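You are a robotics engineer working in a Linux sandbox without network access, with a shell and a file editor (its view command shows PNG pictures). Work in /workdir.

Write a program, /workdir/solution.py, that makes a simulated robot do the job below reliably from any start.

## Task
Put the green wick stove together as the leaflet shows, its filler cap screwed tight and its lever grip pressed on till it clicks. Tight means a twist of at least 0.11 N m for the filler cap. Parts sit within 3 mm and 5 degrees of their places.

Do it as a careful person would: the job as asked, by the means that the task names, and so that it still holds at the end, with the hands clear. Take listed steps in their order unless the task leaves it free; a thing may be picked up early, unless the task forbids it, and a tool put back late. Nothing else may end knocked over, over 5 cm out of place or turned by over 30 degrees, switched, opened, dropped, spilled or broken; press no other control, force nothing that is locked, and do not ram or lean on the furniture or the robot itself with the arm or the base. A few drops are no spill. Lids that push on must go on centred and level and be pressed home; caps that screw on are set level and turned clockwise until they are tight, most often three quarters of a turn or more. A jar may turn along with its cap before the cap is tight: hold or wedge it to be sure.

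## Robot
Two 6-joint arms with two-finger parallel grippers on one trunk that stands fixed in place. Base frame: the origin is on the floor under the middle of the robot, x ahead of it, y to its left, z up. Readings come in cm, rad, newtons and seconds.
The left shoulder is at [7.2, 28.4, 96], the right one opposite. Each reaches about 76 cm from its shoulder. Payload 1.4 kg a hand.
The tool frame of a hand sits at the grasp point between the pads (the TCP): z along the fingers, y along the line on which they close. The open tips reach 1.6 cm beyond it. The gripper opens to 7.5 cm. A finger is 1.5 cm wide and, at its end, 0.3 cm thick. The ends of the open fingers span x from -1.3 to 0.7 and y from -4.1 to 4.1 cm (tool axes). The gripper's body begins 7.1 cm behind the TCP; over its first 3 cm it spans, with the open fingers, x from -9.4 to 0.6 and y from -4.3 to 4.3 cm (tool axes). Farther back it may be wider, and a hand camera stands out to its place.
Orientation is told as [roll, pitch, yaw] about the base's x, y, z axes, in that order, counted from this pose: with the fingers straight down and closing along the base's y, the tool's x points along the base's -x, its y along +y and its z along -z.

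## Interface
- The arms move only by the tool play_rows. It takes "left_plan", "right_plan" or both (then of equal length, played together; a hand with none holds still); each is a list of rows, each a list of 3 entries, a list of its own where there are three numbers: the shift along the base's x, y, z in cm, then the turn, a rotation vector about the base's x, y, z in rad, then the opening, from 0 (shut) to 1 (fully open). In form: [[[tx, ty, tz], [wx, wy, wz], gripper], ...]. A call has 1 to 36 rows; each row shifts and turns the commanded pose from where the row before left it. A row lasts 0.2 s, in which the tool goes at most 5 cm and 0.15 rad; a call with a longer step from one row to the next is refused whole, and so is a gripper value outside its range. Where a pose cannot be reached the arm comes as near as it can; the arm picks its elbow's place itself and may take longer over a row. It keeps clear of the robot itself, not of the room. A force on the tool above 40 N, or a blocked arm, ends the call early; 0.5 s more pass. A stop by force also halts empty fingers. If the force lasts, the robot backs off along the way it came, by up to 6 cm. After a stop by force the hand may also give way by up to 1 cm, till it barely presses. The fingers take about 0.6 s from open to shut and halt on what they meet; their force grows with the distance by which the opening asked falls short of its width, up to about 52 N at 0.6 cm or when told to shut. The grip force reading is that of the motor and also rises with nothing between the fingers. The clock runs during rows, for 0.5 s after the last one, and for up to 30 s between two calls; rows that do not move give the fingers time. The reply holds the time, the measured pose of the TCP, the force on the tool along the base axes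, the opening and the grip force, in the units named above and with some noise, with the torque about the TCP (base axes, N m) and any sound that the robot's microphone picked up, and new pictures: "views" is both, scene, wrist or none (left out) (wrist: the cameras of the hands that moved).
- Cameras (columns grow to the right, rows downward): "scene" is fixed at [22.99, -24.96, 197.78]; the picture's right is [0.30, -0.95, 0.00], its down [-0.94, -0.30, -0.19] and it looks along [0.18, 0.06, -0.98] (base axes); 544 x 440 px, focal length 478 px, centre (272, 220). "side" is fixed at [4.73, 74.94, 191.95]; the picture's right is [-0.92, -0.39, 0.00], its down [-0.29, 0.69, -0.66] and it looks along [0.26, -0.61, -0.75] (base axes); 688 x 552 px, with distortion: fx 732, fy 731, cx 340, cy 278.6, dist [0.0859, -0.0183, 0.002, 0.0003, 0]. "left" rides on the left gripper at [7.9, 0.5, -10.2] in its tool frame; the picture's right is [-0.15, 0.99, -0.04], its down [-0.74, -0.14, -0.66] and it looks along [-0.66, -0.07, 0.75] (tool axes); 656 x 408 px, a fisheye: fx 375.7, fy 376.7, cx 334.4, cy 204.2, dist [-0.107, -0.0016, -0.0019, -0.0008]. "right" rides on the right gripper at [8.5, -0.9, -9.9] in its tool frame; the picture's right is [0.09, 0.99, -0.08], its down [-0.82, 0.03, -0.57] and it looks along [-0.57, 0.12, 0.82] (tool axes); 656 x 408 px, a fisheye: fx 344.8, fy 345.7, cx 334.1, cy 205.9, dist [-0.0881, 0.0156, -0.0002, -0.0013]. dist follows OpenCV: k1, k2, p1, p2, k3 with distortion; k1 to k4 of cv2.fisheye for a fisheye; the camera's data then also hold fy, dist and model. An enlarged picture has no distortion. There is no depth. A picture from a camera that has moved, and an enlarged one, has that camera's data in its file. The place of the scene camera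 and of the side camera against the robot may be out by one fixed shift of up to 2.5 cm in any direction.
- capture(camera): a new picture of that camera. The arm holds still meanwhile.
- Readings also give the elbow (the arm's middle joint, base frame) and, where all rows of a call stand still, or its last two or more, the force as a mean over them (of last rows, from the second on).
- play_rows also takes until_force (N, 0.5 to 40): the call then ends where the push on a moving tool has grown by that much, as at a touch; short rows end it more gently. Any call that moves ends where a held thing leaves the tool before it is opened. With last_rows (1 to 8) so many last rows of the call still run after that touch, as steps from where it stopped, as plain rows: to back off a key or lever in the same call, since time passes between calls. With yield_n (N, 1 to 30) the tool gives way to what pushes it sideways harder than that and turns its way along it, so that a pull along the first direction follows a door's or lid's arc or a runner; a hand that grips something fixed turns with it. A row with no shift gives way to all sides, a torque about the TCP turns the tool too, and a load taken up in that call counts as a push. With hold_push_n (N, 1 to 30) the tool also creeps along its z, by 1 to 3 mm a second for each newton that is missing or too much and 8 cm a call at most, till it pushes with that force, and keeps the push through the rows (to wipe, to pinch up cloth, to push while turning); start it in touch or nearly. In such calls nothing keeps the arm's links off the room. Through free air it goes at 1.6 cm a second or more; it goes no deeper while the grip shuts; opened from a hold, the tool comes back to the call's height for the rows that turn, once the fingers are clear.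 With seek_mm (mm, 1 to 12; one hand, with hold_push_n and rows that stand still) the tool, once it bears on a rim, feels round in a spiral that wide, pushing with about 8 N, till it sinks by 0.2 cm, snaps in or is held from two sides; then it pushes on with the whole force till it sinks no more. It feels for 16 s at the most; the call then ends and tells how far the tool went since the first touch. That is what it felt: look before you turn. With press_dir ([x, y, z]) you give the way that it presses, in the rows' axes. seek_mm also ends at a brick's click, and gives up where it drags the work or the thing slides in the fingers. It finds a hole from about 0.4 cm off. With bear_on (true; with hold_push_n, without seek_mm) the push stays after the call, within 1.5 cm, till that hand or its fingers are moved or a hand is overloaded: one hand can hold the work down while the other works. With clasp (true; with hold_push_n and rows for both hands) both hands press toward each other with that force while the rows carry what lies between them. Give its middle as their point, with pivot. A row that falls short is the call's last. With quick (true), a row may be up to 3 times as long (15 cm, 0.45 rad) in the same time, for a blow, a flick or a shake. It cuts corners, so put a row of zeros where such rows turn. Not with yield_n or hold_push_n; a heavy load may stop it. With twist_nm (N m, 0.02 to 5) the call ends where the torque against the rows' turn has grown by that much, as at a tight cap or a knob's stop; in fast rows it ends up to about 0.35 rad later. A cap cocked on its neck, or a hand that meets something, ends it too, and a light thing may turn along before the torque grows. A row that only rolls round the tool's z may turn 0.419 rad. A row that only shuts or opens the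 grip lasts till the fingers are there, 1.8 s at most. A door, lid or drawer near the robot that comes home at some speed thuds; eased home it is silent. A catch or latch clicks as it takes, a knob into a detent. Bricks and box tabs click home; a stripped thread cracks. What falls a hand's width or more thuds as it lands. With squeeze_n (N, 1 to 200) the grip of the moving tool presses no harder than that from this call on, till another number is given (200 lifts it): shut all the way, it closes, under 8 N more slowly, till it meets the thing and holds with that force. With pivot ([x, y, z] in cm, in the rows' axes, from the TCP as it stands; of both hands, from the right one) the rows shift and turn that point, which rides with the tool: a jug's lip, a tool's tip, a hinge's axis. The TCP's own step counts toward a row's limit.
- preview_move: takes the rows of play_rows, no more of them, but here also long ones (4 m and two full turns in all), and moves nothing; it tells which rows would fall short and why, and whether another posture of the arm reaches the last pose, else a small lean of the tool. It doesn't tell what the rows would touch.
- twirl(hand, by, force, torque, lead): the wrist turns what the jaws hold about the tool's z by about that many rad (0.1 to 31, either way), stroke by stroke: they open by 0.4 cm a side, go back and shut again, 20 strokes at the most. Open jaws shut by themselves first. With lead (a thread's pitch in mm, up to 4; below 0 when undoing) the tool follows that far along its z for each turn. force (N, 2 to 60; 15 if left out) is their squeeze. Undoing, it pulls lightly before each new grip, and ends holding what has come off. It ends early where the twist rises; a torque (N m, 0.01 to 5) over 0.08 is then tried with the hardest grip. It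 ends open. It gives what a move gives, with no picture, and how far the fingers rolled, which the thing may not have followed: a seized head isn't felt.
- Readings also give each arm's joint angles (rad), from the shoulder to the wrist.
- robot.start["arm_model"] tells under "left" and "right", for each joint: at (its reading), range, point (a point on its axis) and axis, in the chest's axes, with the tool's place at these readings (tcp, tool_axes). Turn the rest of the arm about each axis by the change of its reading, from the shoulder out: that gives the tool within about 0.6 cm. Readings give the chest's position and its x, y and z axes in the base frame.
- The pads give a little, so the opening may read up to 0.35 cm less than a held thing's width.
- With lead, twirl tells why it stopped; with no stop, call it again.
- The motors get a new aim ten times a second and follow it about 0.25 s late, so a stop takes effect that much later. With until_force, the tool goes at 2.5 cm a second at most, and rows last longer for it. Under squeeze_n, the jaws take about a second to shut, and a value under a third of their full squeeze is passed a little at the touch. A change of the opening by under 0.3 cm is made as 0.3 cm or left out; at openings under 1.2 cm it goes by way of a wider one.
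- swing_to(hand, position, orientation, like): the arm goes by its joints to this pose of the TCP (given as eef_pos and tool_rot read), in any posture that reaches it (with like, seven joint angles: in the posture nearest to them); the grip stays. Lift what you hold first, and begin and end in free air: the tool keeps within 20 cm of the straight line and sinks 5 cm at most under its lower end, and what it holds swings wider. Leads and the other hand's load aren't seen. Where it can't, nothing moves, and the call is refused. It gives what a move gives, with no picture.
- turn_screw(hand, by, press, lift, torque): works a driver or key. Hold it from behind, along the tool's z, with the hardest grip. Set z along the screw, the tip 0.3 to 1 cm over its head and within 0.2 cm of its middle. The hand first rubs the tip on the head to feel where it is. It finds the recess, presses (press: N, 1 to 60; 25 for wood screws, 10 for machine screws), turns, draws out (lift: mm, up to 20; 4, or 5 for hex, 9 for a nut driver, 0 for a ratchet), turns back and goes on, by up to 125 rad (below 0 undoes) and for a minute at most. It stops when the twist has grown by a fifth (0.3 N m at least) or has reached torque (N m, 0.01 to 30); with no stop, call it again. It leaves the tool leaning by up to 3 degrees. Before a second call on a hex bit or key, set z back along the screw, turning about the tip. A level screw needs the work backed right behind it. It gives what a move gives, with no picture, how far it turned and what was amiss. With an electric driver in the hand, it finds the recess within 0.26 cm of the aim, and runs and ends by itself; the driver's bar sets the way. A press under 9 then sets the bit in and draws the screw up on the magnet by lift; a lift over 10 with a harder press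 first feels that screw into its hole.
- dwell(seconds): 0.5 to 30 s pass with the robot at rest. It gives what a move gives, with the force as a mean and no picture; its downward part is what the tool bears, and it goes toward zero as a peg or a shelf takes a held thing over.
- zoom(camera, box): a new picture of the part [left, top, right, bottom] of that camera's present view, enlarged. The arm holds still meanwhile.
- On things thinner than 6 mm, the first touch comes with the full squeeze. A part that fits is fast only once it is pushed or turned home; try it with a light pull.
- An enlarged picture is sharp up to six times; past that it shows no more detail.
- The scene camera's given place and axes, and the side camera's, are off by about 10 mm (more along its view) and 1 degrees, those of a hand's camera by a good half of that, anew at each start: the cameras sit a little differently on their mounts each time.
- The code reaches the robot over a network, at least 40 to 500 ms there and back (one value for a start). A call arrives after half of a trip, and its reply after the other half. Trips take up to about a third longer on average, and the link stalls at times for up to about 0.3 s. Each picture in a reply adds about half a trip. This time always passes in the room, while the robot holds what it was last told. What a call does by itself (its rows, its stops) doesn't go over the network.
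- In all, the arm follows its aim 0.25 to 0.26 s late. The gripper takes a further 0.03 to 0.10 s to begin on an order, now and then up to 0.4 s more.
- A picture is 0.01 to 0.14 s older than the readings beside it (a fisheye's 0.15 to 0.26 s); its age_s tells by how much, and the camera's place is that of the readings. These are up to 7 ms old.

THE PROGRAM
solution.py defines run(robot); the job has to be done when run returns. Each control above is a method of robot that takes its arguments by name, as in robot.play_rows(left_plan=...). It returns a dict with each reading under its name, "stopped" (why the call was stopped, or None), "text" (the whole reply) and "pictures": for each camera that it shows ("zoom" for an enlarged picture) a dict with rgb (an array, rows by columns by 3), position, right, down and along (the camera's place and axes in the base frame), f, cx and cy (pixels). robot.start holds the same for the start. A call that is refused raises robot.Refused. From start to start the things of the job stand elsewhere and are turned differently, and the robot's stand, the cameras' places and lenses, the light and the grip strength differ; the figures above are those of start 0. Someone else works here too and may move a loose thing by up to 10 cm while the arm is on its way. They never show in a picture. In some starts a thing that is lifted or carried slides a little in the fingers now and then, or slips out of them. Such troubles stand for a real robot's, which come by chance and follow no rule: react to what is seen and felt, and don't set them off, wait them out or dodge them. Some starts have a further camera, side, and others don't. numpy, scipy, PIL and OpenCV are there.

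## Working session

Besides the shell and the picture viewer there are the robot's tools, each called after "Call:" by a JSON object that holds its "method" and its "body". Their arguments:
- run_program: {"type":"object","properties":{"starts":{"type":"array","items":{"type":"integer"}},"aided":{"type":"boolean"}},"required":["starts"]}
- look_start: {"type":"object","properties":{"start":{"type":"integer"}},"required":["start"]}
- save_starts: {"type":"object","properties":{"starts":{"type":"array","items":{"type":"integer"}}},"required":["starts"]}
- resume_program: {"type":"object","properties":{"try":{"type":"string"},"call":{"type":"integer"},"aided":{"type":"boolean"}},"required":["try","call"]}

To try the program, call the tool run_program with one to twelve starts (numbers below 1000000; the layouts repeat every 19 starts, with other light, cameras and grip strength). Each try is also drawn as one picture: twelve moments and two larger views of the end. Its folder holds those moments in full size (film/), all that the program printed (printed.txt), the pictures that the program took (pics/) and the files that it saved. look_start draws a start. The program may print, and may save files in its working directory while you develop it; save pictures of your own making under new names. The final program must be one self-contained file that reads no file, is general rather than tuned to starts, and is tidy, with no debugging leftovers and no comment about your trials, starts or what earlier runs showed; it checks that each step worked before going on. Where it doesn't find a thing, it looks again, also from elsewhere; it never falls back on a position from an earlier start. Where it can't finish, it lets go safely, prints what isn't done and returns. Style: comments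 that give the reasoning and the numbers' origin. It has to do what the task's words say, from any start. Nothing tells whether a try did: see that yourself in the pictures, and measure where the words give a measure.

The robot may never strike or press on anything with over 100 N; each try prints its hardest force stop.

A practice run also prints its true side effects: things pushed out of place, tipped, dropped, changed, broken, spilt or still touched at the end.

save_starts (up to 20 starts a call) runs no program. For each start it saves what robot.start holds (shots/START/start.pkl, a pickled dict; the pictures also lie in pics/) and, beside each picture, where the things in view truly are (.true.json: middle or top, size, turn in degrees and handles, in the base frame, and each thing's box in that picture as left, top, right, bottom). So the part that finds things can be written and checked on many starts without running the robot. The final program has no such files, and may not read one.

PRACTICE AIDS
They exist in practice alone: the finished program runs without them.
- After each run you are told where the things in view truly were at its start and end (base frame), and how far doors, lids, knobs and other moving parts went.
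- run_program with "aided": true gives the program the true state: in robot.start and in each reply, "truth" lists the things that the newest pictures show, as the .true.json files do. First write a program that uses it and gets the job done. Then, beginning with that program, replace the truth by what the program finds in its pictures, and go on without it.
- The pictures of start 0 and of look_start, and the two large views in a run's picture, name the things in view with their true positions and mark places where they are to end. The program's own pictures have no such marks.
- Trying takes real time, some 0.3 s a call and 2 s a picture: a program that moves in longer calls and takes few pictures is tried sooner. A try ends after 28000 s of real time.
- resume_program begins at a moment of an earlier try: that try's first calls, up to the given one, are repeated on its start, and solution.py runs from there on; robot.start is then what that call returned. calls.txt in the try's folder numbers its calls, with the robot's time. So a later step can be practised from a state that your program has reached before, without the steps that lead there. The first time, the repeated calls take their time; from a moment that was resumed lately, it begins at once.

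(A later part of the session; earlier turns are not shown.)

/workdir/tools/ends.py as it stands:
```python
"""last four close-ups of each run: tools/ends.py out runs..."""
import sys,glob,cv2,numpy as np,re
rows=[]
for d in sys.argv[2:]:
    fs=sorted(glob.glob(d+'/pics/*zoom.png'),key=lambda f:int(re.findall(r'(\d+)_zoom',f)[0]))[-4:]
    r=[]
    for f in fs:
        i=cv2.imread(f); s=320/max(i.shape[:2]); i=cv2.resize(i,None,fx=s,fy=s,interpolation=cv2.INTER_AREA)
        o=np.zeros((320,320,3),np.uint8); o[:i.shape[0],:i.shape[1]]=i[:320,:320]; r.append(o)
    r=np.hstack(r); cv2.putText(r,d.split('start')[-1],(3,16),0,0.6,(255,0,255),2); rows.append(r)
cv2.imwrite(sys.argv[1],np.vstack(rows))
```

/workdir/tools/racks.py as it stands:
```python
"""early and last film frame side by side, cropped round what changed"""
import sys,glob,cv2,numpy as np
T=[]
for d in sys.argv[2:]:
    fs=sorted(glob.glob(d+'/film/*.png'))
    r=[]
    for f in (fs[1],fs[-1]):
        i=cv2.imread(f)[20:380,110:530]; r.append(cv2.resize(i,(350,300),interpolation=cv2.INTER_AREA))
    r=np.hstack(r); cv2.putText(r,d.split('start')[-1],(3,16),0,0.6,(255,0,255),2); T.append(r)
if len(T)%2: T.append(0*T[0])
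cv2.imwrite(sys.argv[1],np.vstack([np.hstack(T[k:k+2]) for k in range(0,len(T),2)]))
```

View /workdir/tmp/racks054.png

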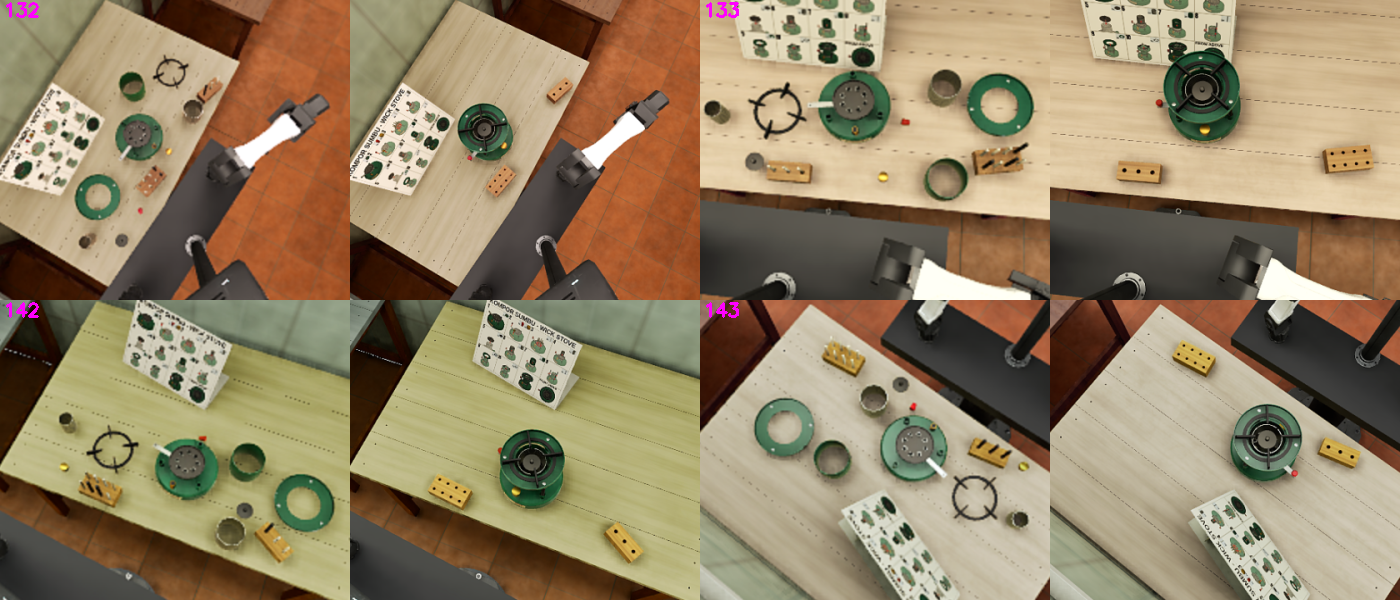

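Call:
{"method": "run_program", "body": {"starts": [130,131,134,135,136,137,138,139]}}

```text
start 130: the program ran to its end; ended at 1652 s after 1410 calls; force stops 0; side effects: none; picture: runs/056_start130/film.png
truly, at the start (base frame, cm): stove tank middle [46.6, 13.3, 79.3], turned -90.0 degrees; stove wick middle [28.0, -27.2, 80.3], turned -167.0 degrees; stove wick middle [29.7, -24.1, 80.3], turned -109.0 degrees; stove wick middle [31.3, -20.9, 80.3], turned -64.0 degrees; stove wick middle [33.0, -17.7, 80.3], turned 161.0 degrees; stove wick middle [24.5, -25.4, 80.3], turned -23.0 degrees; stove wick middle [26.1, -22.2, 80.3], turned 23.0 degrees; stove wick middle [27.8, -19.0, 80.3], turned 97.0 degrees; stove wick middle [29.5, -15.8, 80.3], turned 91.0 degrees; narrow burner sleeve middle [39.0, 61.5, 78.2], turned -169.0 degrees; wide burner sleeve middle [27.1, -0.2, 78.7], turned -164.0 degrees; heat shield middle [54.1, -8.6, 79.2], turned -10.0 degrees; flame spreader middle [26.8, 50.0, 75.7], turned -90.0 degrees; stove post middle [29.5, 28.9, 82.1], turned -153.0 degrees; stove post middle [29.8, 33.4, 82.1], turned -113.0 degrees; stove post middle [30.1, 37.9, 82.1], turned -4.0 degrees
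truly, at the end (base frame, cm): stove tank middle [46.5, 13.4, 79.3], turned -90.0 degrees; stove wick middle [43.0, 10.4, 80.9], turned -38.0 degrees; stove wick middle [45.1, 8.3, 80.9], turned 4.0 degrees; stove wick middle [45.1, 15.2, 80.9], turned 19.0 degrees; stove wick middle [48.0, 15.3, 80.9], turned -123.0 degrees; stove wick middle [43.0, 13.3, 80.9], turned 80.0 degrees; stove wick middle [48.0, 8.2, 80.9], turned 90.0 degrees; stove wick middle [50.0, 10.3, 80.9], turned 158.0 degrees; stove wick middle [50.0, 13.2, 80.9], turned -163.0 degrees; narrow burner sleeve middle [46.6, 11.7, 87.7], turned 149.0 degrees; wide burner sleeve middle [46.6, 11.8, 88.2], turned -99.0 degrees; heat shield middle [46.5, 11.7, 88.7], turned 11.0 degrees; flame spreader middle [46.5, 11.7, 92.3], turned 164.0 degrees; stove post middle [56.0, 11.7, 86.9], turned 154.0 degrees; stove post middle [41.8, 20.0, 86.9], turned -90.0 degrees; stove post middle [41.8, 3.5, 86.9], turned -42.0 degrees
The grip has clicked at 18 N.
The cap is tight at 0.35 N m.
The stove is put together, with no part off by over 34% of the limits.

start 131: the program ran to its end; ended at 3526 s after 1706 calls; force stops 0; side effects: none; picture: runs/056_start131/film.png
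truly, at the start (base frame, cm): stove tank middle [48.3, -12.8, 78.5], turned -12.0 degrees; stove wick middle [34.4, 13.9, 79.4], turned -179.0 degrees; stove wick middle [30.8, 10.4, 79.4], turned 168.0 degrees; stove wick middle [31.0, 7.1, 79.4], turned -44.0 degrees; stove wick middle [39.7, -44.2, 79.4], turned 68.0 degrees; stove wick middle [41.8, -52.3, 79.4], turned -75.0 degrees; stove wick middle [30.7, 13.8, 79.4], turned -10.0 degrees; stove wick middle [34.7, 7.2, 79.4], turned 87.0 degrees; stove wick middle [34.8, 3.9, 79.4], turned -128.0 degrees; narrow burner sleeve middle [34.2, 37.2, 77.4], turned 29.0 degrees; wide burner sleeve middle [57.2, -33.4, 77.9], turned -85.0 degrees; heat shield middle [39.4, -33.5, 78.4], turned -94.0 degrees; flame spreader middle [35.1, 30.0, 75.1], turned 158.0 degrees; stove post middle [31.1, 3.7, 81.0], turned 11.0 degrees; stove post middle [40.8, -48.2, 81.0], turned -63.0 degrees; stove post middle [34.6, 10.6, 81.0], turned 149.0 degrees
truly, at the end (base frame, cm): stove tank middle [48.3, -12.8, 78.5], turned -12.0 degrees; stove wick middle [46.8, -11.1, 80.0], turned -101.0 degrees; stove wick middle [49.0, -9.6, 80.0], turned -177.0 degrees; stove wick middle [46.2, -13.7, 80.0], turned -80.0 degrees; stove wick middle [53.1, -12.5, 80.0], turned 115.0 degrees; stove wick middle [50.4, -16.6, 80.0], turned -42.0 degrees; stove wick middle [52.6, -15.2, 80.0], turned -9.0 degrees; stove wick middle [51.7, -10.3, 80.0], turned 89.0 degrees; stove wick middle [47.7, -16.0, 80.0], turned -155.0 degrees; narrow burner sleeve middle [49.7, -13.2, 86.3], turned -88.0 degrees; wide burner sleeve middle [49.7, -13.1, 86.7], turned -52.0 degrees; heat shield middle [49.8, -13.1, 87.2], turned -120.0 degrees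; flame spreader middle [49.7, -13.1, 90.6], turned 176.0 degrees; stove post middle [56.2, -19.0, 85.6], turned -70.0 degrees; stove post middle [41.3, -15.7, 85.6], turned -31.0 degrees; stove post middle [51.6, -4.5, 85.6], turned 158.0 degrees
The grip has clicked at 18 N.
cap: the cap isn't where it was
The cap is tight at 0.48 N m.
The stove is put together, with no part off by over 60% of the limits.

start 134: the program ran to its end; ended at 2696 s after 1597 calls; force stops 0; side effects: none; picture: runs/056_start134/film.png
truly, at the start (base frame, cm): stove tank middle [41.6, -11.1, 78.1], turned -92.0 degrees; stove wick middle [32.6, -39.6, 79.1], turned 136.0 degrees; stove wick middle [36.5, -39.2, 79.1], turned -54.0 degrees; stove wick middle [33.2, -46.5, 79.1], turned -145.0 degrees; stove wick middle [33.5, -50.0, 79.1], turned 91.0 degrees; stove wick middle [36.8, -42.7, 79.1], turned 40.0 degrees; stove wick middle [24.8, 8.8, 79.1], turned -19.0 degrees; stove wick middle [37.1, -46.2, 79.1], turned 49.0 degrees; stove wick middle [37.4, -49.7, 79.1], turned 82.0 degrees; narrow burner sleeve middle [28.7, 33.5, 77.0], turned -155.0 degrees; wide burner sleeve middle [27.8, -31.2, 77.5], turned -90.0 degrees; heat shield middle [52.6, -38.3, 78.0], turned 30.0 degrees; flame spreader middle [25.6, 20.9, 74.6], turned 161.0 degrees; stove post middle [32.9, -43.0, 80.8], turned -121.0 degrees; stove post middle [24.8, 4.5, 80.8], turned -83.0 degrees; stove post middle [24.9, 0.1, 80.8], turned 101.0 degrees
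truly, at the end (base frame, cm): stove tank middle [41.4, -16.4, 78.1], turned -91.0 degrees; stove wick middle [40.1, -14.5, 79.6], turned -164.0 degrees; stove wick middle [44.9, -16.6, 79.6], turned -124.0 degrees; stove wick middle [38.0, -19.3, 79.6], turned 137.0 degrees; stove wick middle [42.9, -14.5, 79.6], turned 174.0 degrees; stove wick middle [38.1, -16.5, 79.6], turned 108.0 degrees; stove wick middle [44.9, -19.4, 79.6], turned -139.0 degrees; stove wick middle [40.0, -21.3, 79.6], turned -19.0 degrees; stove wick middle [42.8, -21.3, 79.6], turned 139.0 degrees; narrow burner sleeve middle [41.4, -17.9, 86.2], turned 52.0 degrees; wide burner sleeve middle [41.5, -18.0, 86.7], turned -85.0 degrees; heat shield middle [41.5, -18.0, 87.2], turned 134.0 degrees; flame spreader middle [41.5, -18.0, 90.8], turned 55.0 degrees; stove post middle [36.6, -25.8, 85.5], turned -167.0 degrees; stove post middle [50.6, -18.1, 85.5], turned 178.0 degrees; stove post middle [37.0, -9.8, 85.5], turned 55.0 degrees
grip: the tank isn't where it was
The grip has clicked at 15 N.
The cap is tight at 0.49 N m.
The stove is put together, with no part off by over 35% of the limits.

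start 135: the program ran to its end; ended at 1671 s after 1504 calls; force stops 0; side effects: none; picture: runs/056_start135/film.png
truly, at the start (base frame, cm): stove tank middle [46.0, -19.1, 79.8], turned 162.0 degrees; stove wick middle [24.2, -55.9, 80.8], turned 20.0 degrees; stove wick middle [23.8, -59.5, 80.8], turned -120.0 degrees; stove wick middle [23.4, -63.1, 80.8], turned -145.0 degrees; stove wick middle [23.1, -66.7, 80.8], turned -8.0 degrees; stove wick middle [28.2, -56.4, 80.8], turned 13.0 degrees; stove wick middle [27.8, -59.9, 80.8], turned -138.0 degrees; stove wick middle [27.4, -63.5, 80.8], turned 151.0 degrees; stove wick middle [27.0, -67.1, 80.8], turned -31.0 degrees; narrow burner sleeve middle [38.1, 28.7, 78.7], turned -10.0 degrees; wide burner sleeve middle [29.6, -39.3, 79.2], turned -91.0 degrees; heat shield middle [49.9, -44.4, 79.7], turned -20.0 degrees; flame spreader middle [52.5, 25.5, 76.1], turned 109.0 degrees; stove post middle [29.6, 5.0, 82.5], turned -3.0 degrees; stove post middle [30.3, 0.5, 82.5], turned -24.0 degrees; stove post middle [30.9, -3.9, 82.5], turned 59.0 degrees
truly, at the end (base frame, cm): stove tank middle [46.0, -19.1, 79.8], turned 162.0 degrees; stove wick middle [44.2, -14.8, 81.4], turned 142.0 degrees; stove wick middle [46.9, -15.7, 81.4], turned -116.0 degrees; stove wick middle [47.3, -21.1, 81.4], turned -95.0 degrees; stove wick middle [48.2, -18.4, 81.4], turned 63.0 degrees; stove wick middle [44.7, -22.4, 81.4], turned 2.0 degrees; stove wick middle [41.6, -16.2, 81.4], turned -140.0 degrees; stove wick middle [40.7, -18.9, 81.4], turned -100.0 degrees; stove wick middle [42.0, -21.4, 81.4], turned 19.0 degrees; narrow burner sleeve middle [44.4, -18.6, 88.2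], turned -93.0 degrees; wide burner sleeve middle [44.5, -18.6, 88.7], turned -28.0 degrees; heat shield middle [44.5, -18.6, 89.2], turned -82.0 degrees; flame spreader middle [44.4, -18.6, 92.8], turned -120.0 degrees; stove post middle [53.8, -16.7, 87.4], turned -6.0 degrees; stove post middle [41.5, -27.6, 87.4], turned -42.0 degrees; stove post middle [38.2, -11.6, 87.4], turned 86.0 degrees
The grip has clicked at 24 N.
The cap is tight at 0.39 N m.
The stove is put together, with no part off by over 47% of the limits.

start 136: the program ran to its end; ended at 3664 s after 1671 calls; force stops 0; side effects: none; picture: runs/056_start136/film.png
truly, at the start (base frame, cm): stove tank middle [45.9, -13.9, 79.2], turned -76.0 degrees; stove wick middle [24.4, 9.4, 80.2], turned 113.0 degrees; stove wick middle [24.9, 6.0, 80.2], turned 34.0 degrees; stove wick middle [29.2, 3.0, 80.2], turned 54.0 degrees; stove wick middle [25.8, -0.9, 80.2], turned 153.0 degrees; stove wick middle [28.3, 9.9, 80.2], turned 54.0 degrees; stove wick middle [35.1, -53.7, 80.2], turned -69.0 degrees; stove wick middle [34.2, -58.0, 80.2], turned 108.0 degrees; stove wick middle [28.7, 6.5, 80.2], turned 121.0 degrees; narrow burner sleeve middle [31.1, 28.9, 78.1], turned 67.0 degrees; wide burner sleeve middle [44.7, -36.3, 78.6], turned -91.0 degrees; heat shield middle [31.2, -39.4, 79.1], turned -167.0 degrees; flame spreader middle [24.1, -29.7, 75.7], turned 147.0 degrees; stove post middle [29.7, -0.4, 81.8], turned -94.0 degrees; stove post middle [25.4, 2.5, 81.8], turned -96.0 degrees; stove post middle [36.0, -49.5, 81.8], turned 152.0 degrees
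truly, at the end (base frame, cm): stove tank middle [50.8, -17.2, 79.2], turned -76.0 degrees; stove wick middle [50.7, -22.3, 80.7], turned -14.0 degrees; stove wick middle [48.1, -20.9, 80.7], turned -12.0 degrees; stove wick middle [47.6, -18.1, 80.7], turned -60.0 degrees; stove wick middle [49.1, -15.8, 80.7], turned 107.0 degrees; stove wick middle [54.1, -16.6, 80.7], turned -67.0 degrees; stove wick middle [53.3, -21.7, 80.7], turned -53.0 degrees; stove wick middle [54.8, -19.3, 80.7], turned -178.0 degrees; stove wick middle [51.8, -15.1, 80.7], turned 53.0 degrees; narrow burner sleeve middle [51.2, -18.8, 87.3], turned -11.0 degrees; wide burner sleeve middle [51.2, -18.7, 87.8], turned 55.0 degrees; heat shield middle [51.1, -18.6, 88.3], turned 123.0 degrees; flame spreader middle [51.1, -18.7, 91.8], turned -153.0 degrees; stove post middle [48.6, -27.5, 86.6], turned -72.0 degrees; stove post middle [60.1, -16.6, 86.6], turned -144.0 degrees; stove post middle [44.8, -12.1, 86.6], turned -126.0 degrees
grip: the tank isn't where it was
The grip has clicked at 15 N.
The cap is tight at 0.50 N m.
narrow sleeve: the right arm fell short
narrow sleeve: the right arm fell short
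narrow sleeve: the right arm fell short
narrow sleeve: the right arm fell short
The stove is put together, with no part off by over 48% of the limits.

start 137: the program ran to its end; ended at 3769 s after 1786 calls; force stops 0; side effects: none; picture: runs/056_start137/film.png
truly, at the start (base frame, cm): stove tank middle [59.6, -6.7, 78.5], turned -82.0 degrees; stove wick middle [49.3, -49.0, 79.4], turned 29.0 degrees; stove wick middle [34.4, 9.3, 79.4], turned 52.0 degrees; stove wick middle [35.0, 6.0, 79.4], turned -92.0 degrees; stove wick middle [35.7, 2.7, 79.4], turned -26.0 degrees; stove wick middle [46.8, -45.6, 79.4], turned -59.0 degrees; stove wick middle [38.1, 10.0, 79.4], turned -174.0 degrees; stove wick middle [38.7, 6.7, 79.4], turned 125.0 degrees; stove wick middle [39.4, 3.4, 79.4], turned 170.0 degrees; narrow burner sleeve middle [41.8, 22.9, 77.4], turned 106.0 degrees; wide burner sleeve middle [49.5, -30.3, 77.9], turned -97.0 degrees; heat shield middle [70.7, -34.4, 78.4], turned -109.0 degrees; flame spreader middle [41.0, 30.8, 75.1], turned -50.0 degrees; stove post middle [37.5, 13.4, 81.1], turned 134.0 degrees; stove post middle [33.8, 12.7, 81.1], turned 132.0 degrees; stove post middle [51.8, -52.4, 81.1], turned 11.0 degrees
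truly, at the end (base frame, cm): stove tank middle [59.6, -6.8, 78.5], turned -82.0 degrees; stove wick middle [63.2, -9.1, 80.0], turned 83.0 degrees; stove wick middle [61.7, -11.3, 80.0], turned 0.0 degrees; stove wick middle [62.8, -6.4, 80.0], turned -175.0 degrees; stove wick middle [58.9, -11.7, 80.0], turned -84.0 degrees; stove wick middle [56.8, -10.1, 80.0], turned 36.0 degrees; stove wick middle [56.4, -7.4, 80.0], turned -175.0 degrees; stove wick middle [57.9, -5.1, 80.0], turned 110.0 degrees; stove wick middle [60.7, -4.8, 80.0], turned 80.0 degrees; narrow burner sleeve middle [59.8, -8.3, 86.4], turned 64.0 degrees; wide burner sleeve middle [59.9, -8.3, 86.8], turned -109.0 degrees; heat shield middle [59.8, -8.2, 87.3], turned -88.0 degrees; flame spreader middle [59.8, -8.4, 90.7], turned -141.0 degrees; stove post middle [54.2, -1.2, 85.7], turned 154.0 degrees; stove post middle [56.5, -16.5, 85.7], turned 138.0 degrees; stove post middle [68.6, -7.0, 85.7], turned 123.0 degrees
The grip has clicked at 18 N.
The cap is tight at 0.42 N m.
ring: stopped in row 5 (left hand): the held thing left the tool; the commanded pose is now the measured one
ring: stopped in row 3 (right hand): the held thing left the tool; the commanded pose is now the measured one
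The stove is put together, with no part off by over 51% of the limits.

start 138: the program ran to its end; ended at 1857 s after 1606 calls; force stops 0; side effects: none; picture: runs/056_start138/film.png
truly, at the start (base frame, cm): stove tank middle [53.9, 11.6, 78.3], turned -85.0 degrees; stove wick middle [45.0, -32.1, 79.2], turned 81.0 degrees; stove wick middle [44.1, -28.6, 79.2], turned 80.0 degrees; stove wick middle [43.3, -25.1, 79.2], turned -158.0 degrees; stove wick middle [42.4, -21.7, 79.2], turned 31.0 degrees; stove wick middle [41.2, -33.0, 79.2], turned 0.0 degrees; stove wick middle [40.3, -29.6, 79.2], turned 18.0 degrees; stove wick middle [39.4, -26.1, 79.2], turned -27.0 degrees; stove wick middle [38.5, -22.7, 79.2], turned -14.0 degrees; narrow burner sleeve middle [59.7, 51.7, 77.2], turned -49.0 degrees; wide burner sleeve middle [35.5, -10.8, 77.7], turned -118.0 degrees; heat shield middle [65.6, -11.5, 78.2], turned -94.0 degrees; flame spreader middle [42.5, 52.9, 74.6], turned 121.0 degrees; stove post middle [36.7, 28.4, 81.0], turned 110.0 degrees; stove post middle [37.5, 32.8, 81.0], turned 92.0 degrees; stove post middle [38.4, 37.1, 81.0], turned -143.0 degrees
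truly, at the end (base frame, cm): stove tank middle [53.8, 11.6, 78.3], turned -85.0 degrees; stove wick middle [55.7, 6.7, 79.8], turned 71.0 degrees; stove wick middle [50.4, 11.2, 79.8], turned 47.0 degrees; stove wick middle [52.9, 6.4, 79.8], turned -63.0 degrees; stove wick middle [55.0, 13.6, 79.8], turned -17.0 degrees; stove wick middle [57.6, 8.9, 79.8], turned 33.0 degrees; stove wick middle [50.6, 8.3, 79.8], turned 29.0 degrees; stove wick middle [52.2, 13.4, 79.8], turned -68.0 degrees; stove wick middle [57.2, 11.8, 79.8], turned -17.0 degrees; narrow burner sleeve middle [53.9, 9.9, 86.6], turned -128.0 degrees; wide burner sleeve middle [54.0, 10.1, 87.1], turned -133.0 degrees; heat shield middle [54.1, 10.0, 87.6], turned -68.0 degrees; flame spreader middle [53.9, 10.1, 91.2], turned 95.0 degrees; stove post middle [63.3, 10.8, 85.8], turned 11.0 degrees; stove post middle [50.0, 1.5, 85.8], turned 51.0 degrees; stove post middle [48.6, 17.7, 85.8], turned -131.0 degrees
The grip has clicked at 15 N.
The cap is tight at 0.73 N m.
wick: the left arm fell short
spreader: stopped in row 3 (left hand): the held thing left the tool; the commanded pose is now the measured one
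The stove is put together, with no part off by over 59% of the limits.

start 139: the program ran to its end; ended at 1702 s after 1540 calls; force stops 0; side effects: none; picture: runs/056_start139/film.png
truly, at the start (base frame, cm): stove tank middle [60.9, -7.7, 78.1], turned -80.0 degrees; stove wick middle [40.6, 21.7, 79.1], turned 171.0 degrees; stove wick middle [40.9, 18.2, 79.1], turned -69.0 degrees; stove wick middle [41.3, 14.7, 79.1], turned 148.0 degrees; stove wick middle [41.7, 11.2, 79.1], turned -87.0 degrees; stove wick middle [44.5, 22.1, 79.1], turned 86.0 degrees; stove wick middle [44.8, 18.6, 79.1], turned 156.0 degrees; stove wick middle [45.2, 15.1, 79.1], turned -41.0 degrees; stove wick middle [45.6, 11.6, 79.1], turned -97.0 degrees; narrow burner sleeve middle [67.0, 40.0, 77.1], turned -72.0 degrees; wide burner sleeve middle [68.0, -37.2, 77.6], turned -106.0 degrees; heat shield middle [50.0, -36.2, 78.0], turned -38.0 degrees; flame spreader middle [41.5, 37.6, 74.6], turned 109.0 degrees; stove post middle [47.2, -45.7, 80.9], turned 150.0 degrees; stove post middle [46.2, -50.1, 80.9], turned -135.0 degrees; stove post middle [45.3, -54.4, 80.9], turned -76.0 degrees
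truly, at the end (base frame, cm): stove tank middle [60.9, -7.7, 78.1], turned -80.0 degrees; stove wick middle [58.0, -11.2, 79.7], turned 120.0 degrees; stove wick middle [64.3, -7.1, 79.7], turned -95.0 degrees; stove wick middle [60.4, -12.9, 79.7], turned 122.0 degrees; stove wick middle [64.9, -10.0, 79.7], turned -68.0 degrees; stove wick middle [57.6, -8.4, 79.7], turned 45.0 degrees; stove wick middle [59.2, -6.1, 79.7], turned 98.0 degrees; stove wick middle [62.0, -5.6, 79.7], turned -151.0 degrees; stove wick middle [63.3, -12.3, 79.7], turned -137.0 degrees; narrow burner sleeve middle [61.2, -9.2, 86.4], turned -96.0 degrees; wide burner sleeve middle [61.2, -9.2, 86.9], turned -59.0 degrees; heat shield middle [61.2, -9.1, 87.4], turned -22.0 degrees; flame spreader middle [61.3, -9.2, 91.0], turned -45.0 degrees; stove post middle [70.4, -7.5, 85.7], turned -107.0 degrees; stove post middle [55.2, -2.1, 85.7], turned -49.0 degrees; stove post middle [58.1, -18.0, 85.7], turned -5.0 degrees
The grip has clicked at 15 N.
The cap is tight at 0.53 N m.
The stove is put together, with no part off by over 32% of the limits.
```

```bash
cd /workdir
python tools/ends.py tmp/ends056a.png runs/056_start13[0145]; python tools/ends.py tmp/ends056b.png runs/056_start13[6789]; python tools/racks.py tmp/racks056.png runs/056_*; cmp solution.py old/built/sol_052.py && cmp solution.py runs/056_start130/solution.py && echo same; grep -n "open(\|pickle\|imwrite\|truth\|/workdir\|import os\|import sys" solution.py; grep -n -i "start [0-9]\|layout\|trial\|earlier run" solution.py; ls runs/056_start134/film runs/056_start136/film
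```

```text
same
544:        """The mean strength of so many of the edges, for each of many trial poses."""
569:            trials = np.r_[best, np.repeat(best, 100, 0) + random.normal(0, size, (1200, STEP))]
570:            scores = outline.scores(nudge(thing.T, (trials @ root.T)[:, :6]), 120)
571:            best = trials[np.argsort(0.001 * norm(trials) ** 2 - scores)[:12]]
runs/056_start134/film:
00_0s.png
01_78s.png
02_148s.png
03_224s.png
04_370s.png
05_583s.png
06_892s.png
07_1162s.png
08_1434s.png
09_1718s.png
10_2171s.png
11_2696s.png

runs/056_start136/film:
00_0s.png
01_82s.png
02_187s.png
03_315s.png
04_483s.png
05_735s.png
06_1130s.png
07_1396s.png
08_1776s.png
09_2257s.png
10_3176s.png
11_3664s.png
```

View /workdir/tmp/ends056a.png

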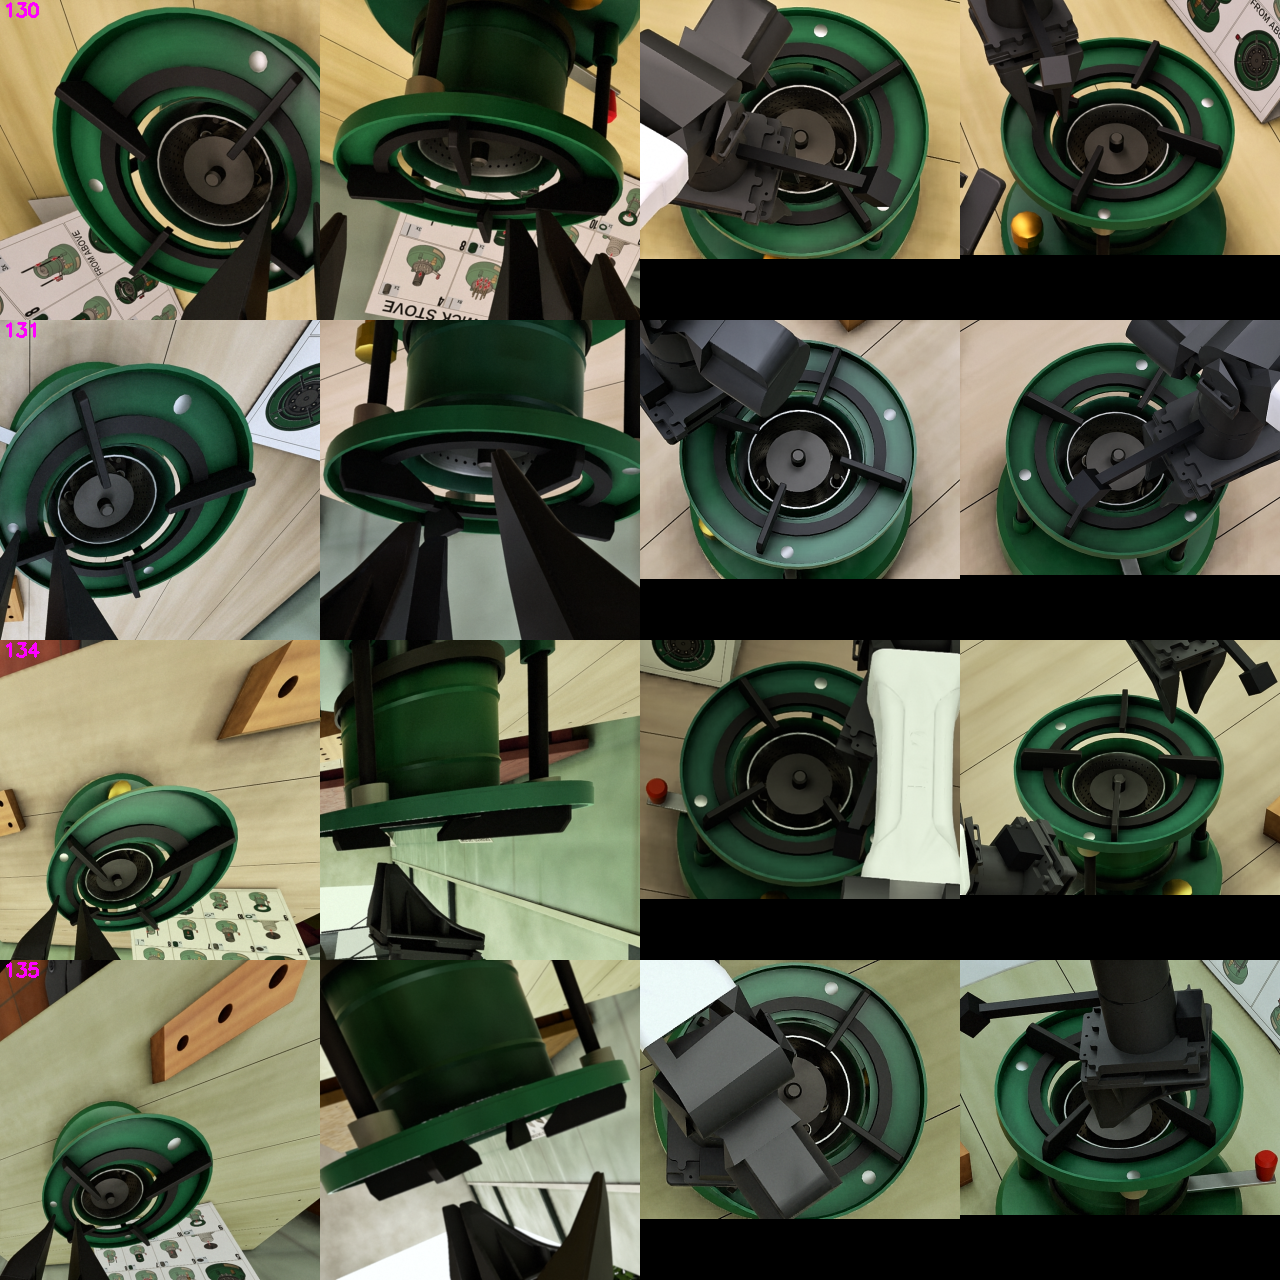

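View /workdir/tmp/ends056b.png

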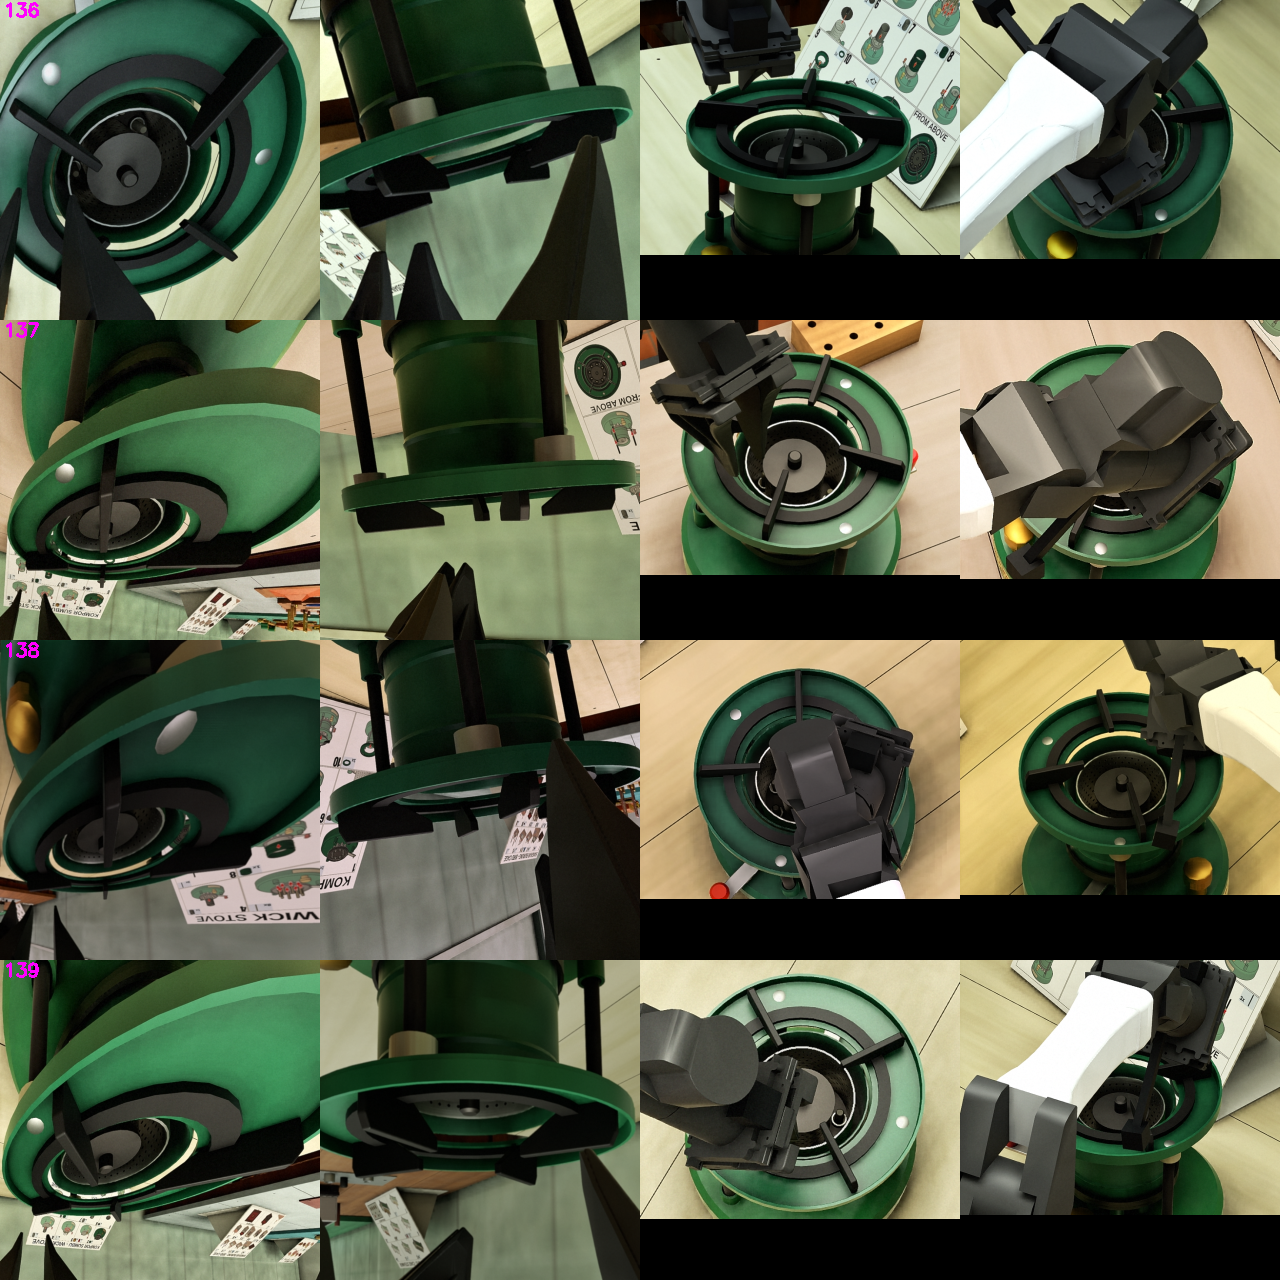

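View /workdir/tmp/racks056.png

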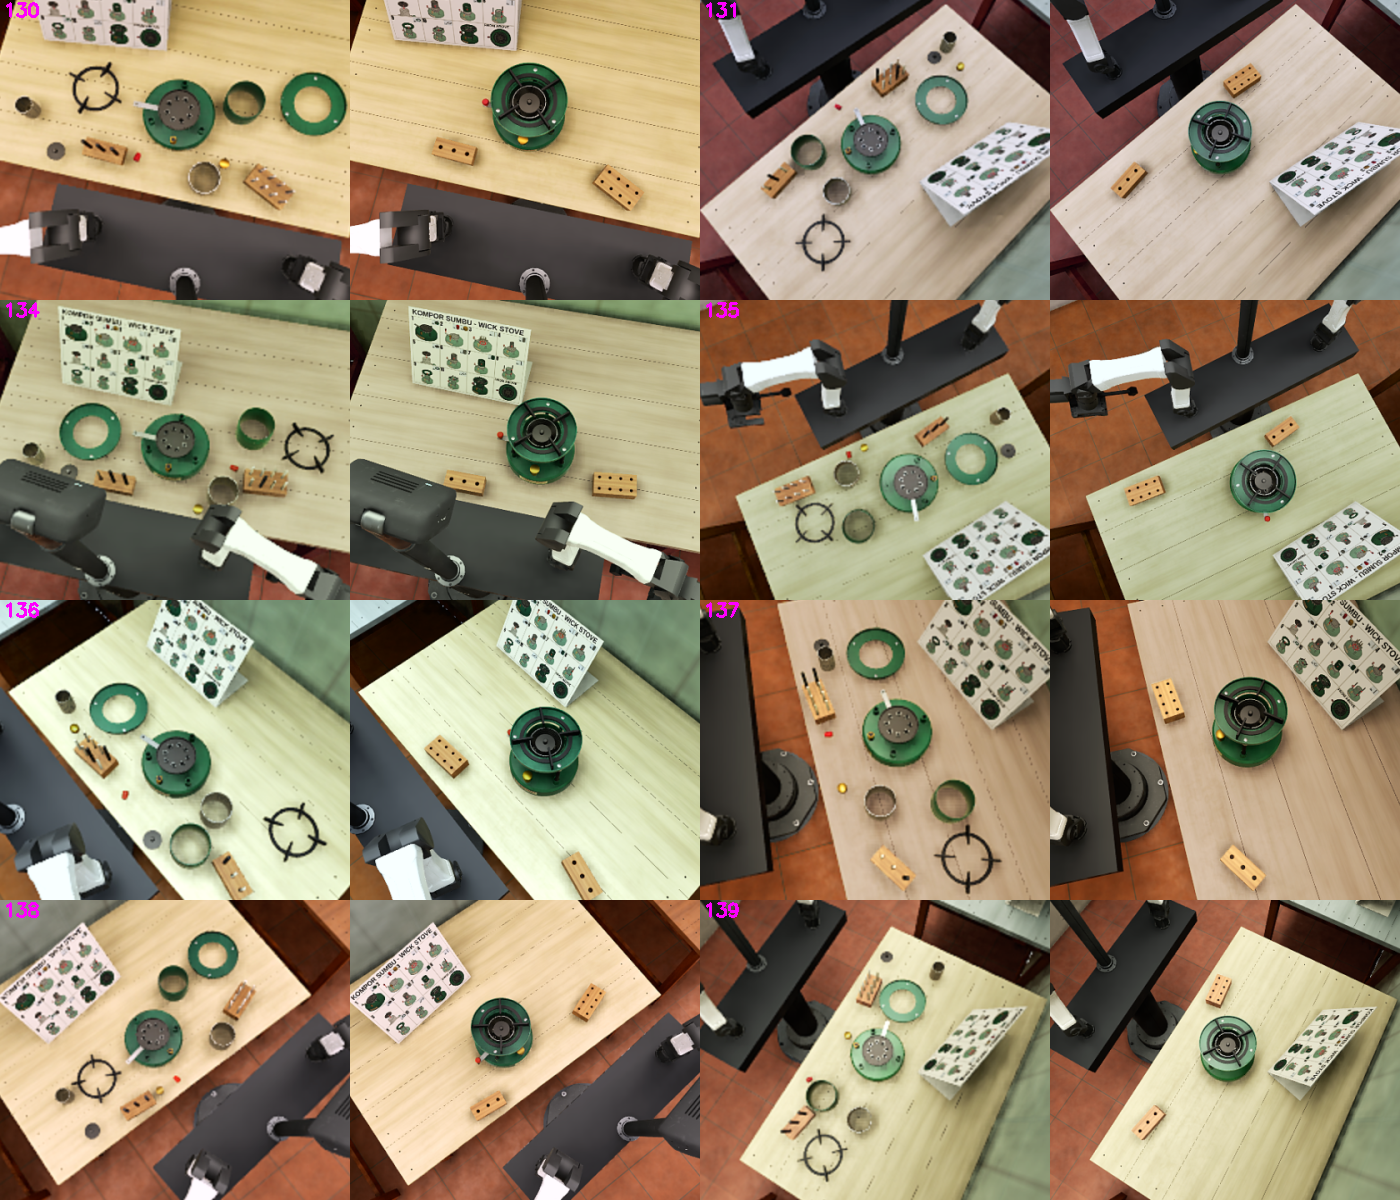

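```bash
cd /workdir; python - <<'E'
import glob,cv2,numpy as np,json,re,os
out=[]
for st in (134,136):
    d=f'runs/056_start{st}'
    fs=sorted(glob.glob(d+'/pics/*_zoom.png'),key=lambda f:int(os.path.basename(f).split('_')[0]))
    z=[l.split() for l in open(d+'/calls.txt') if l.split()[-1]=='zoom']
    print(st,len(fs),len(z),os.path.basename(fs[0]),z[:1])
    r=[]
    for f in sorted(glob.glob(d+'/film/*.png'))[1:4]:
        i=cv2.resize(cv2.imread(f),(533,333),interpolation=cv2.INTER_AREA); cv2.putText(i,f'{st} '+os.path.basename(f),(3,16),0,.6,(255,0,255),2); r.append(i)
    out.append(np.hstack(r))
cv2.imwrite('tmp/tank056.png',np.vstack(out))
E
```

```text
134 822 822 004_zoom.png [['3', '10.7', 's', 'zoom']]
136 799 799 004_zoom.png [['3', '9.8', 's', 'zoom']]
```

View /workdir/tmp/tank056.png

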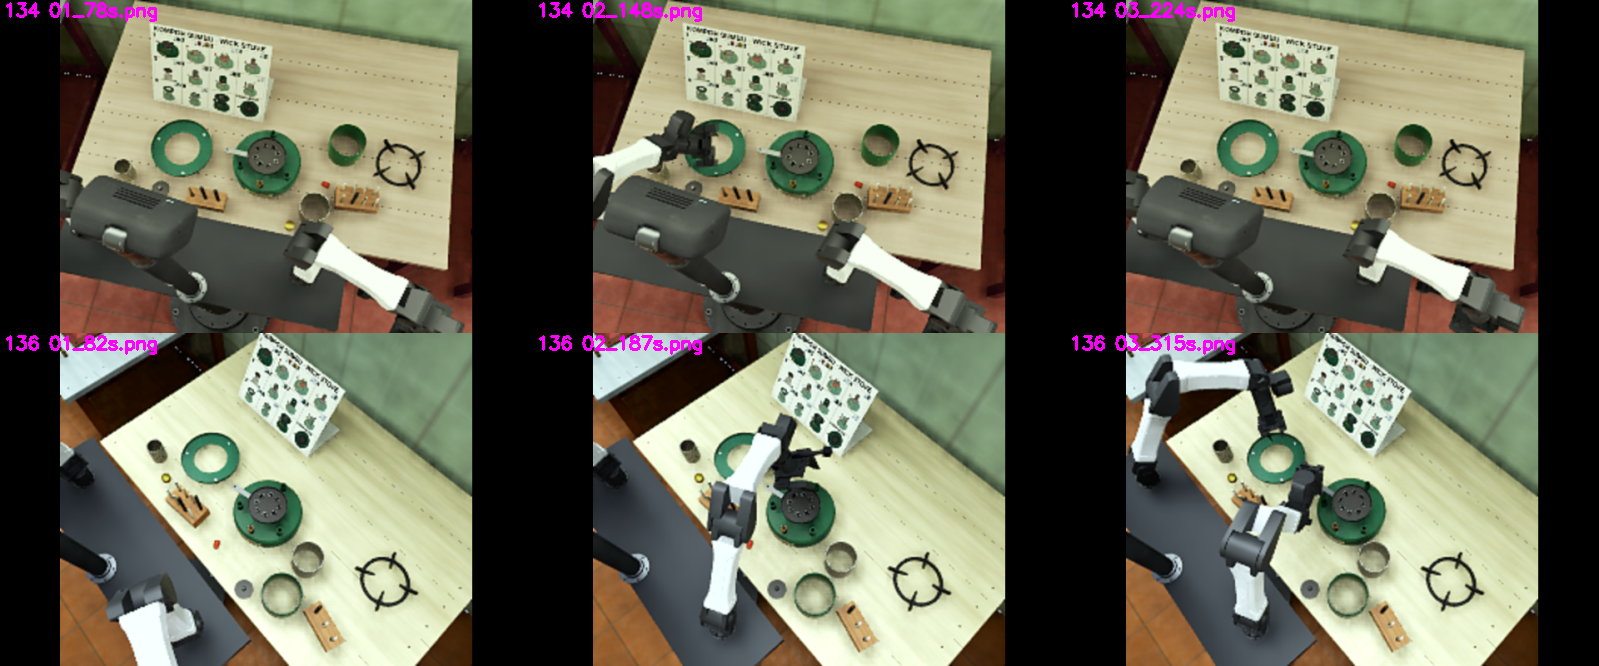

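```bash
cd /workdir; python - <<'E'
import glob,cv2,numpy as np,json,re,os
rows=[]
for st,t0 in ((134,224),(136,215)):
    d=f'runs/056_start{st}'
    fs=sorted(glob.glob(d+'/pics/*_zoom.png'),key=lambda f:int(os.path.basename(f).split('_')[0]))
    z=[float(l.split()[1]) for l in open(d+'/calls.txt') if l.split()[-1]=='zoom']
    sel=[(t,f) for t,f in zip(z,fs) if t>t0][:14]; r=[]
    for t,f in sel:
        i=cv2.imread(f); s=225/max(i.shape[:2]); i=cv2.resize(i,None,fx=s,fy=s,interpolation=cv2.INTER_AREA)
        o=np.zeros((225,225,3),np.uint8); o[:i.shape[0],:i.shape[1]]=i[:225,:225]; cv2.putText(o,f'{st} {t:.0f}s',(3,16),0,.55,(255,0,255),2); r.append(o)
    rows+=[np.hstack(r[:7]),np.hstack(r[7:])]
cv2.imwrite('tmp/tank056b.png',np.vstack(rows))
E
```

```text
(no output)
```

View /workdir/tmp/tank056b.png

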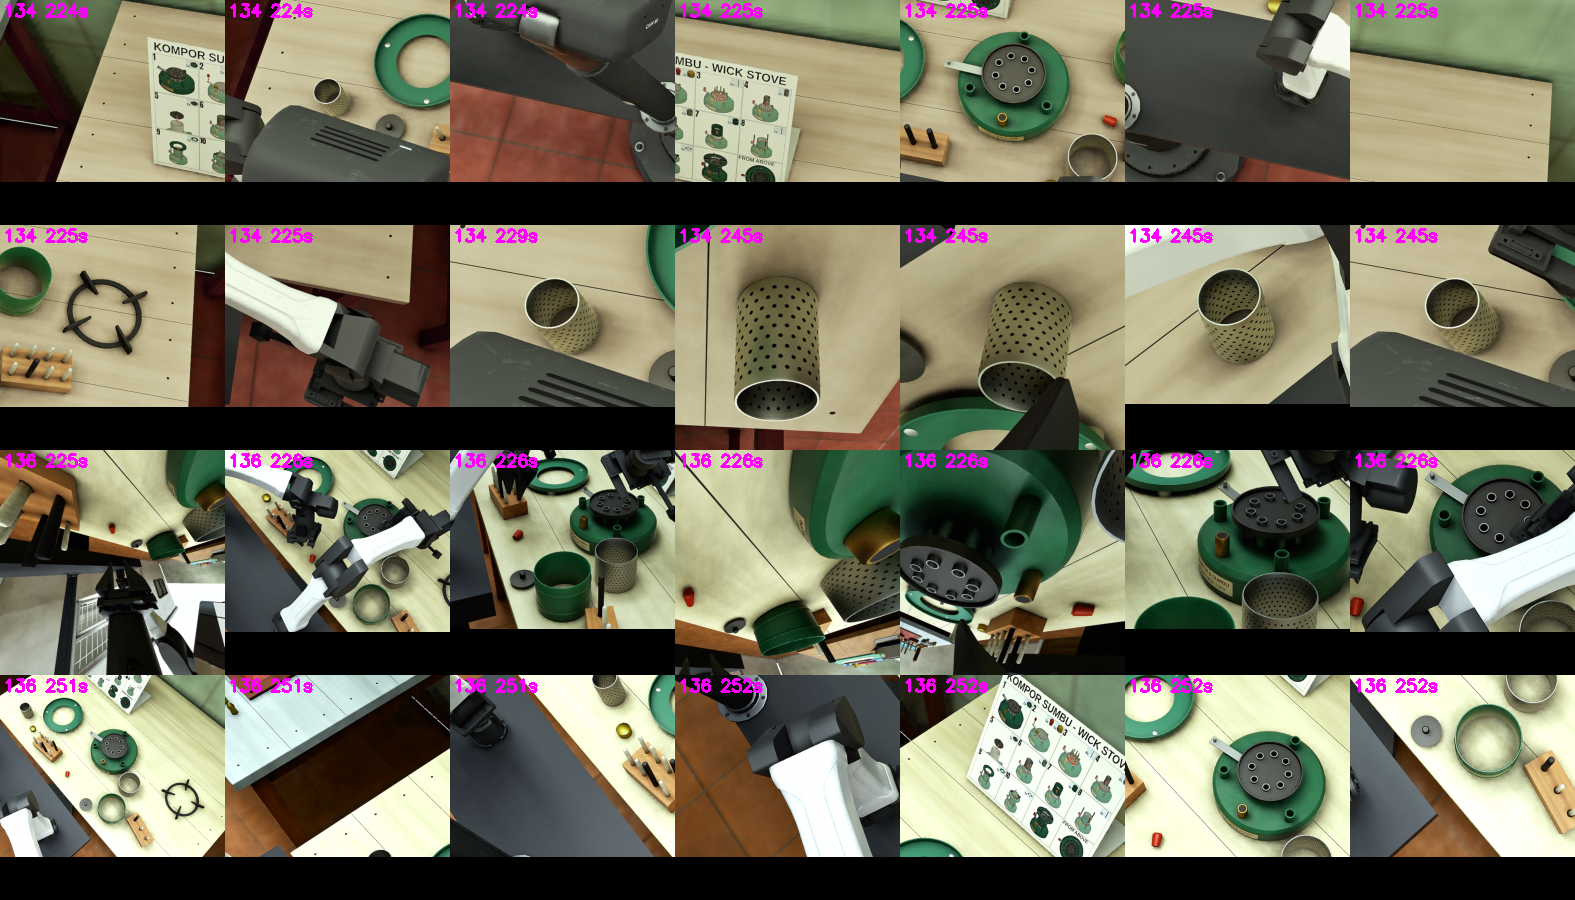

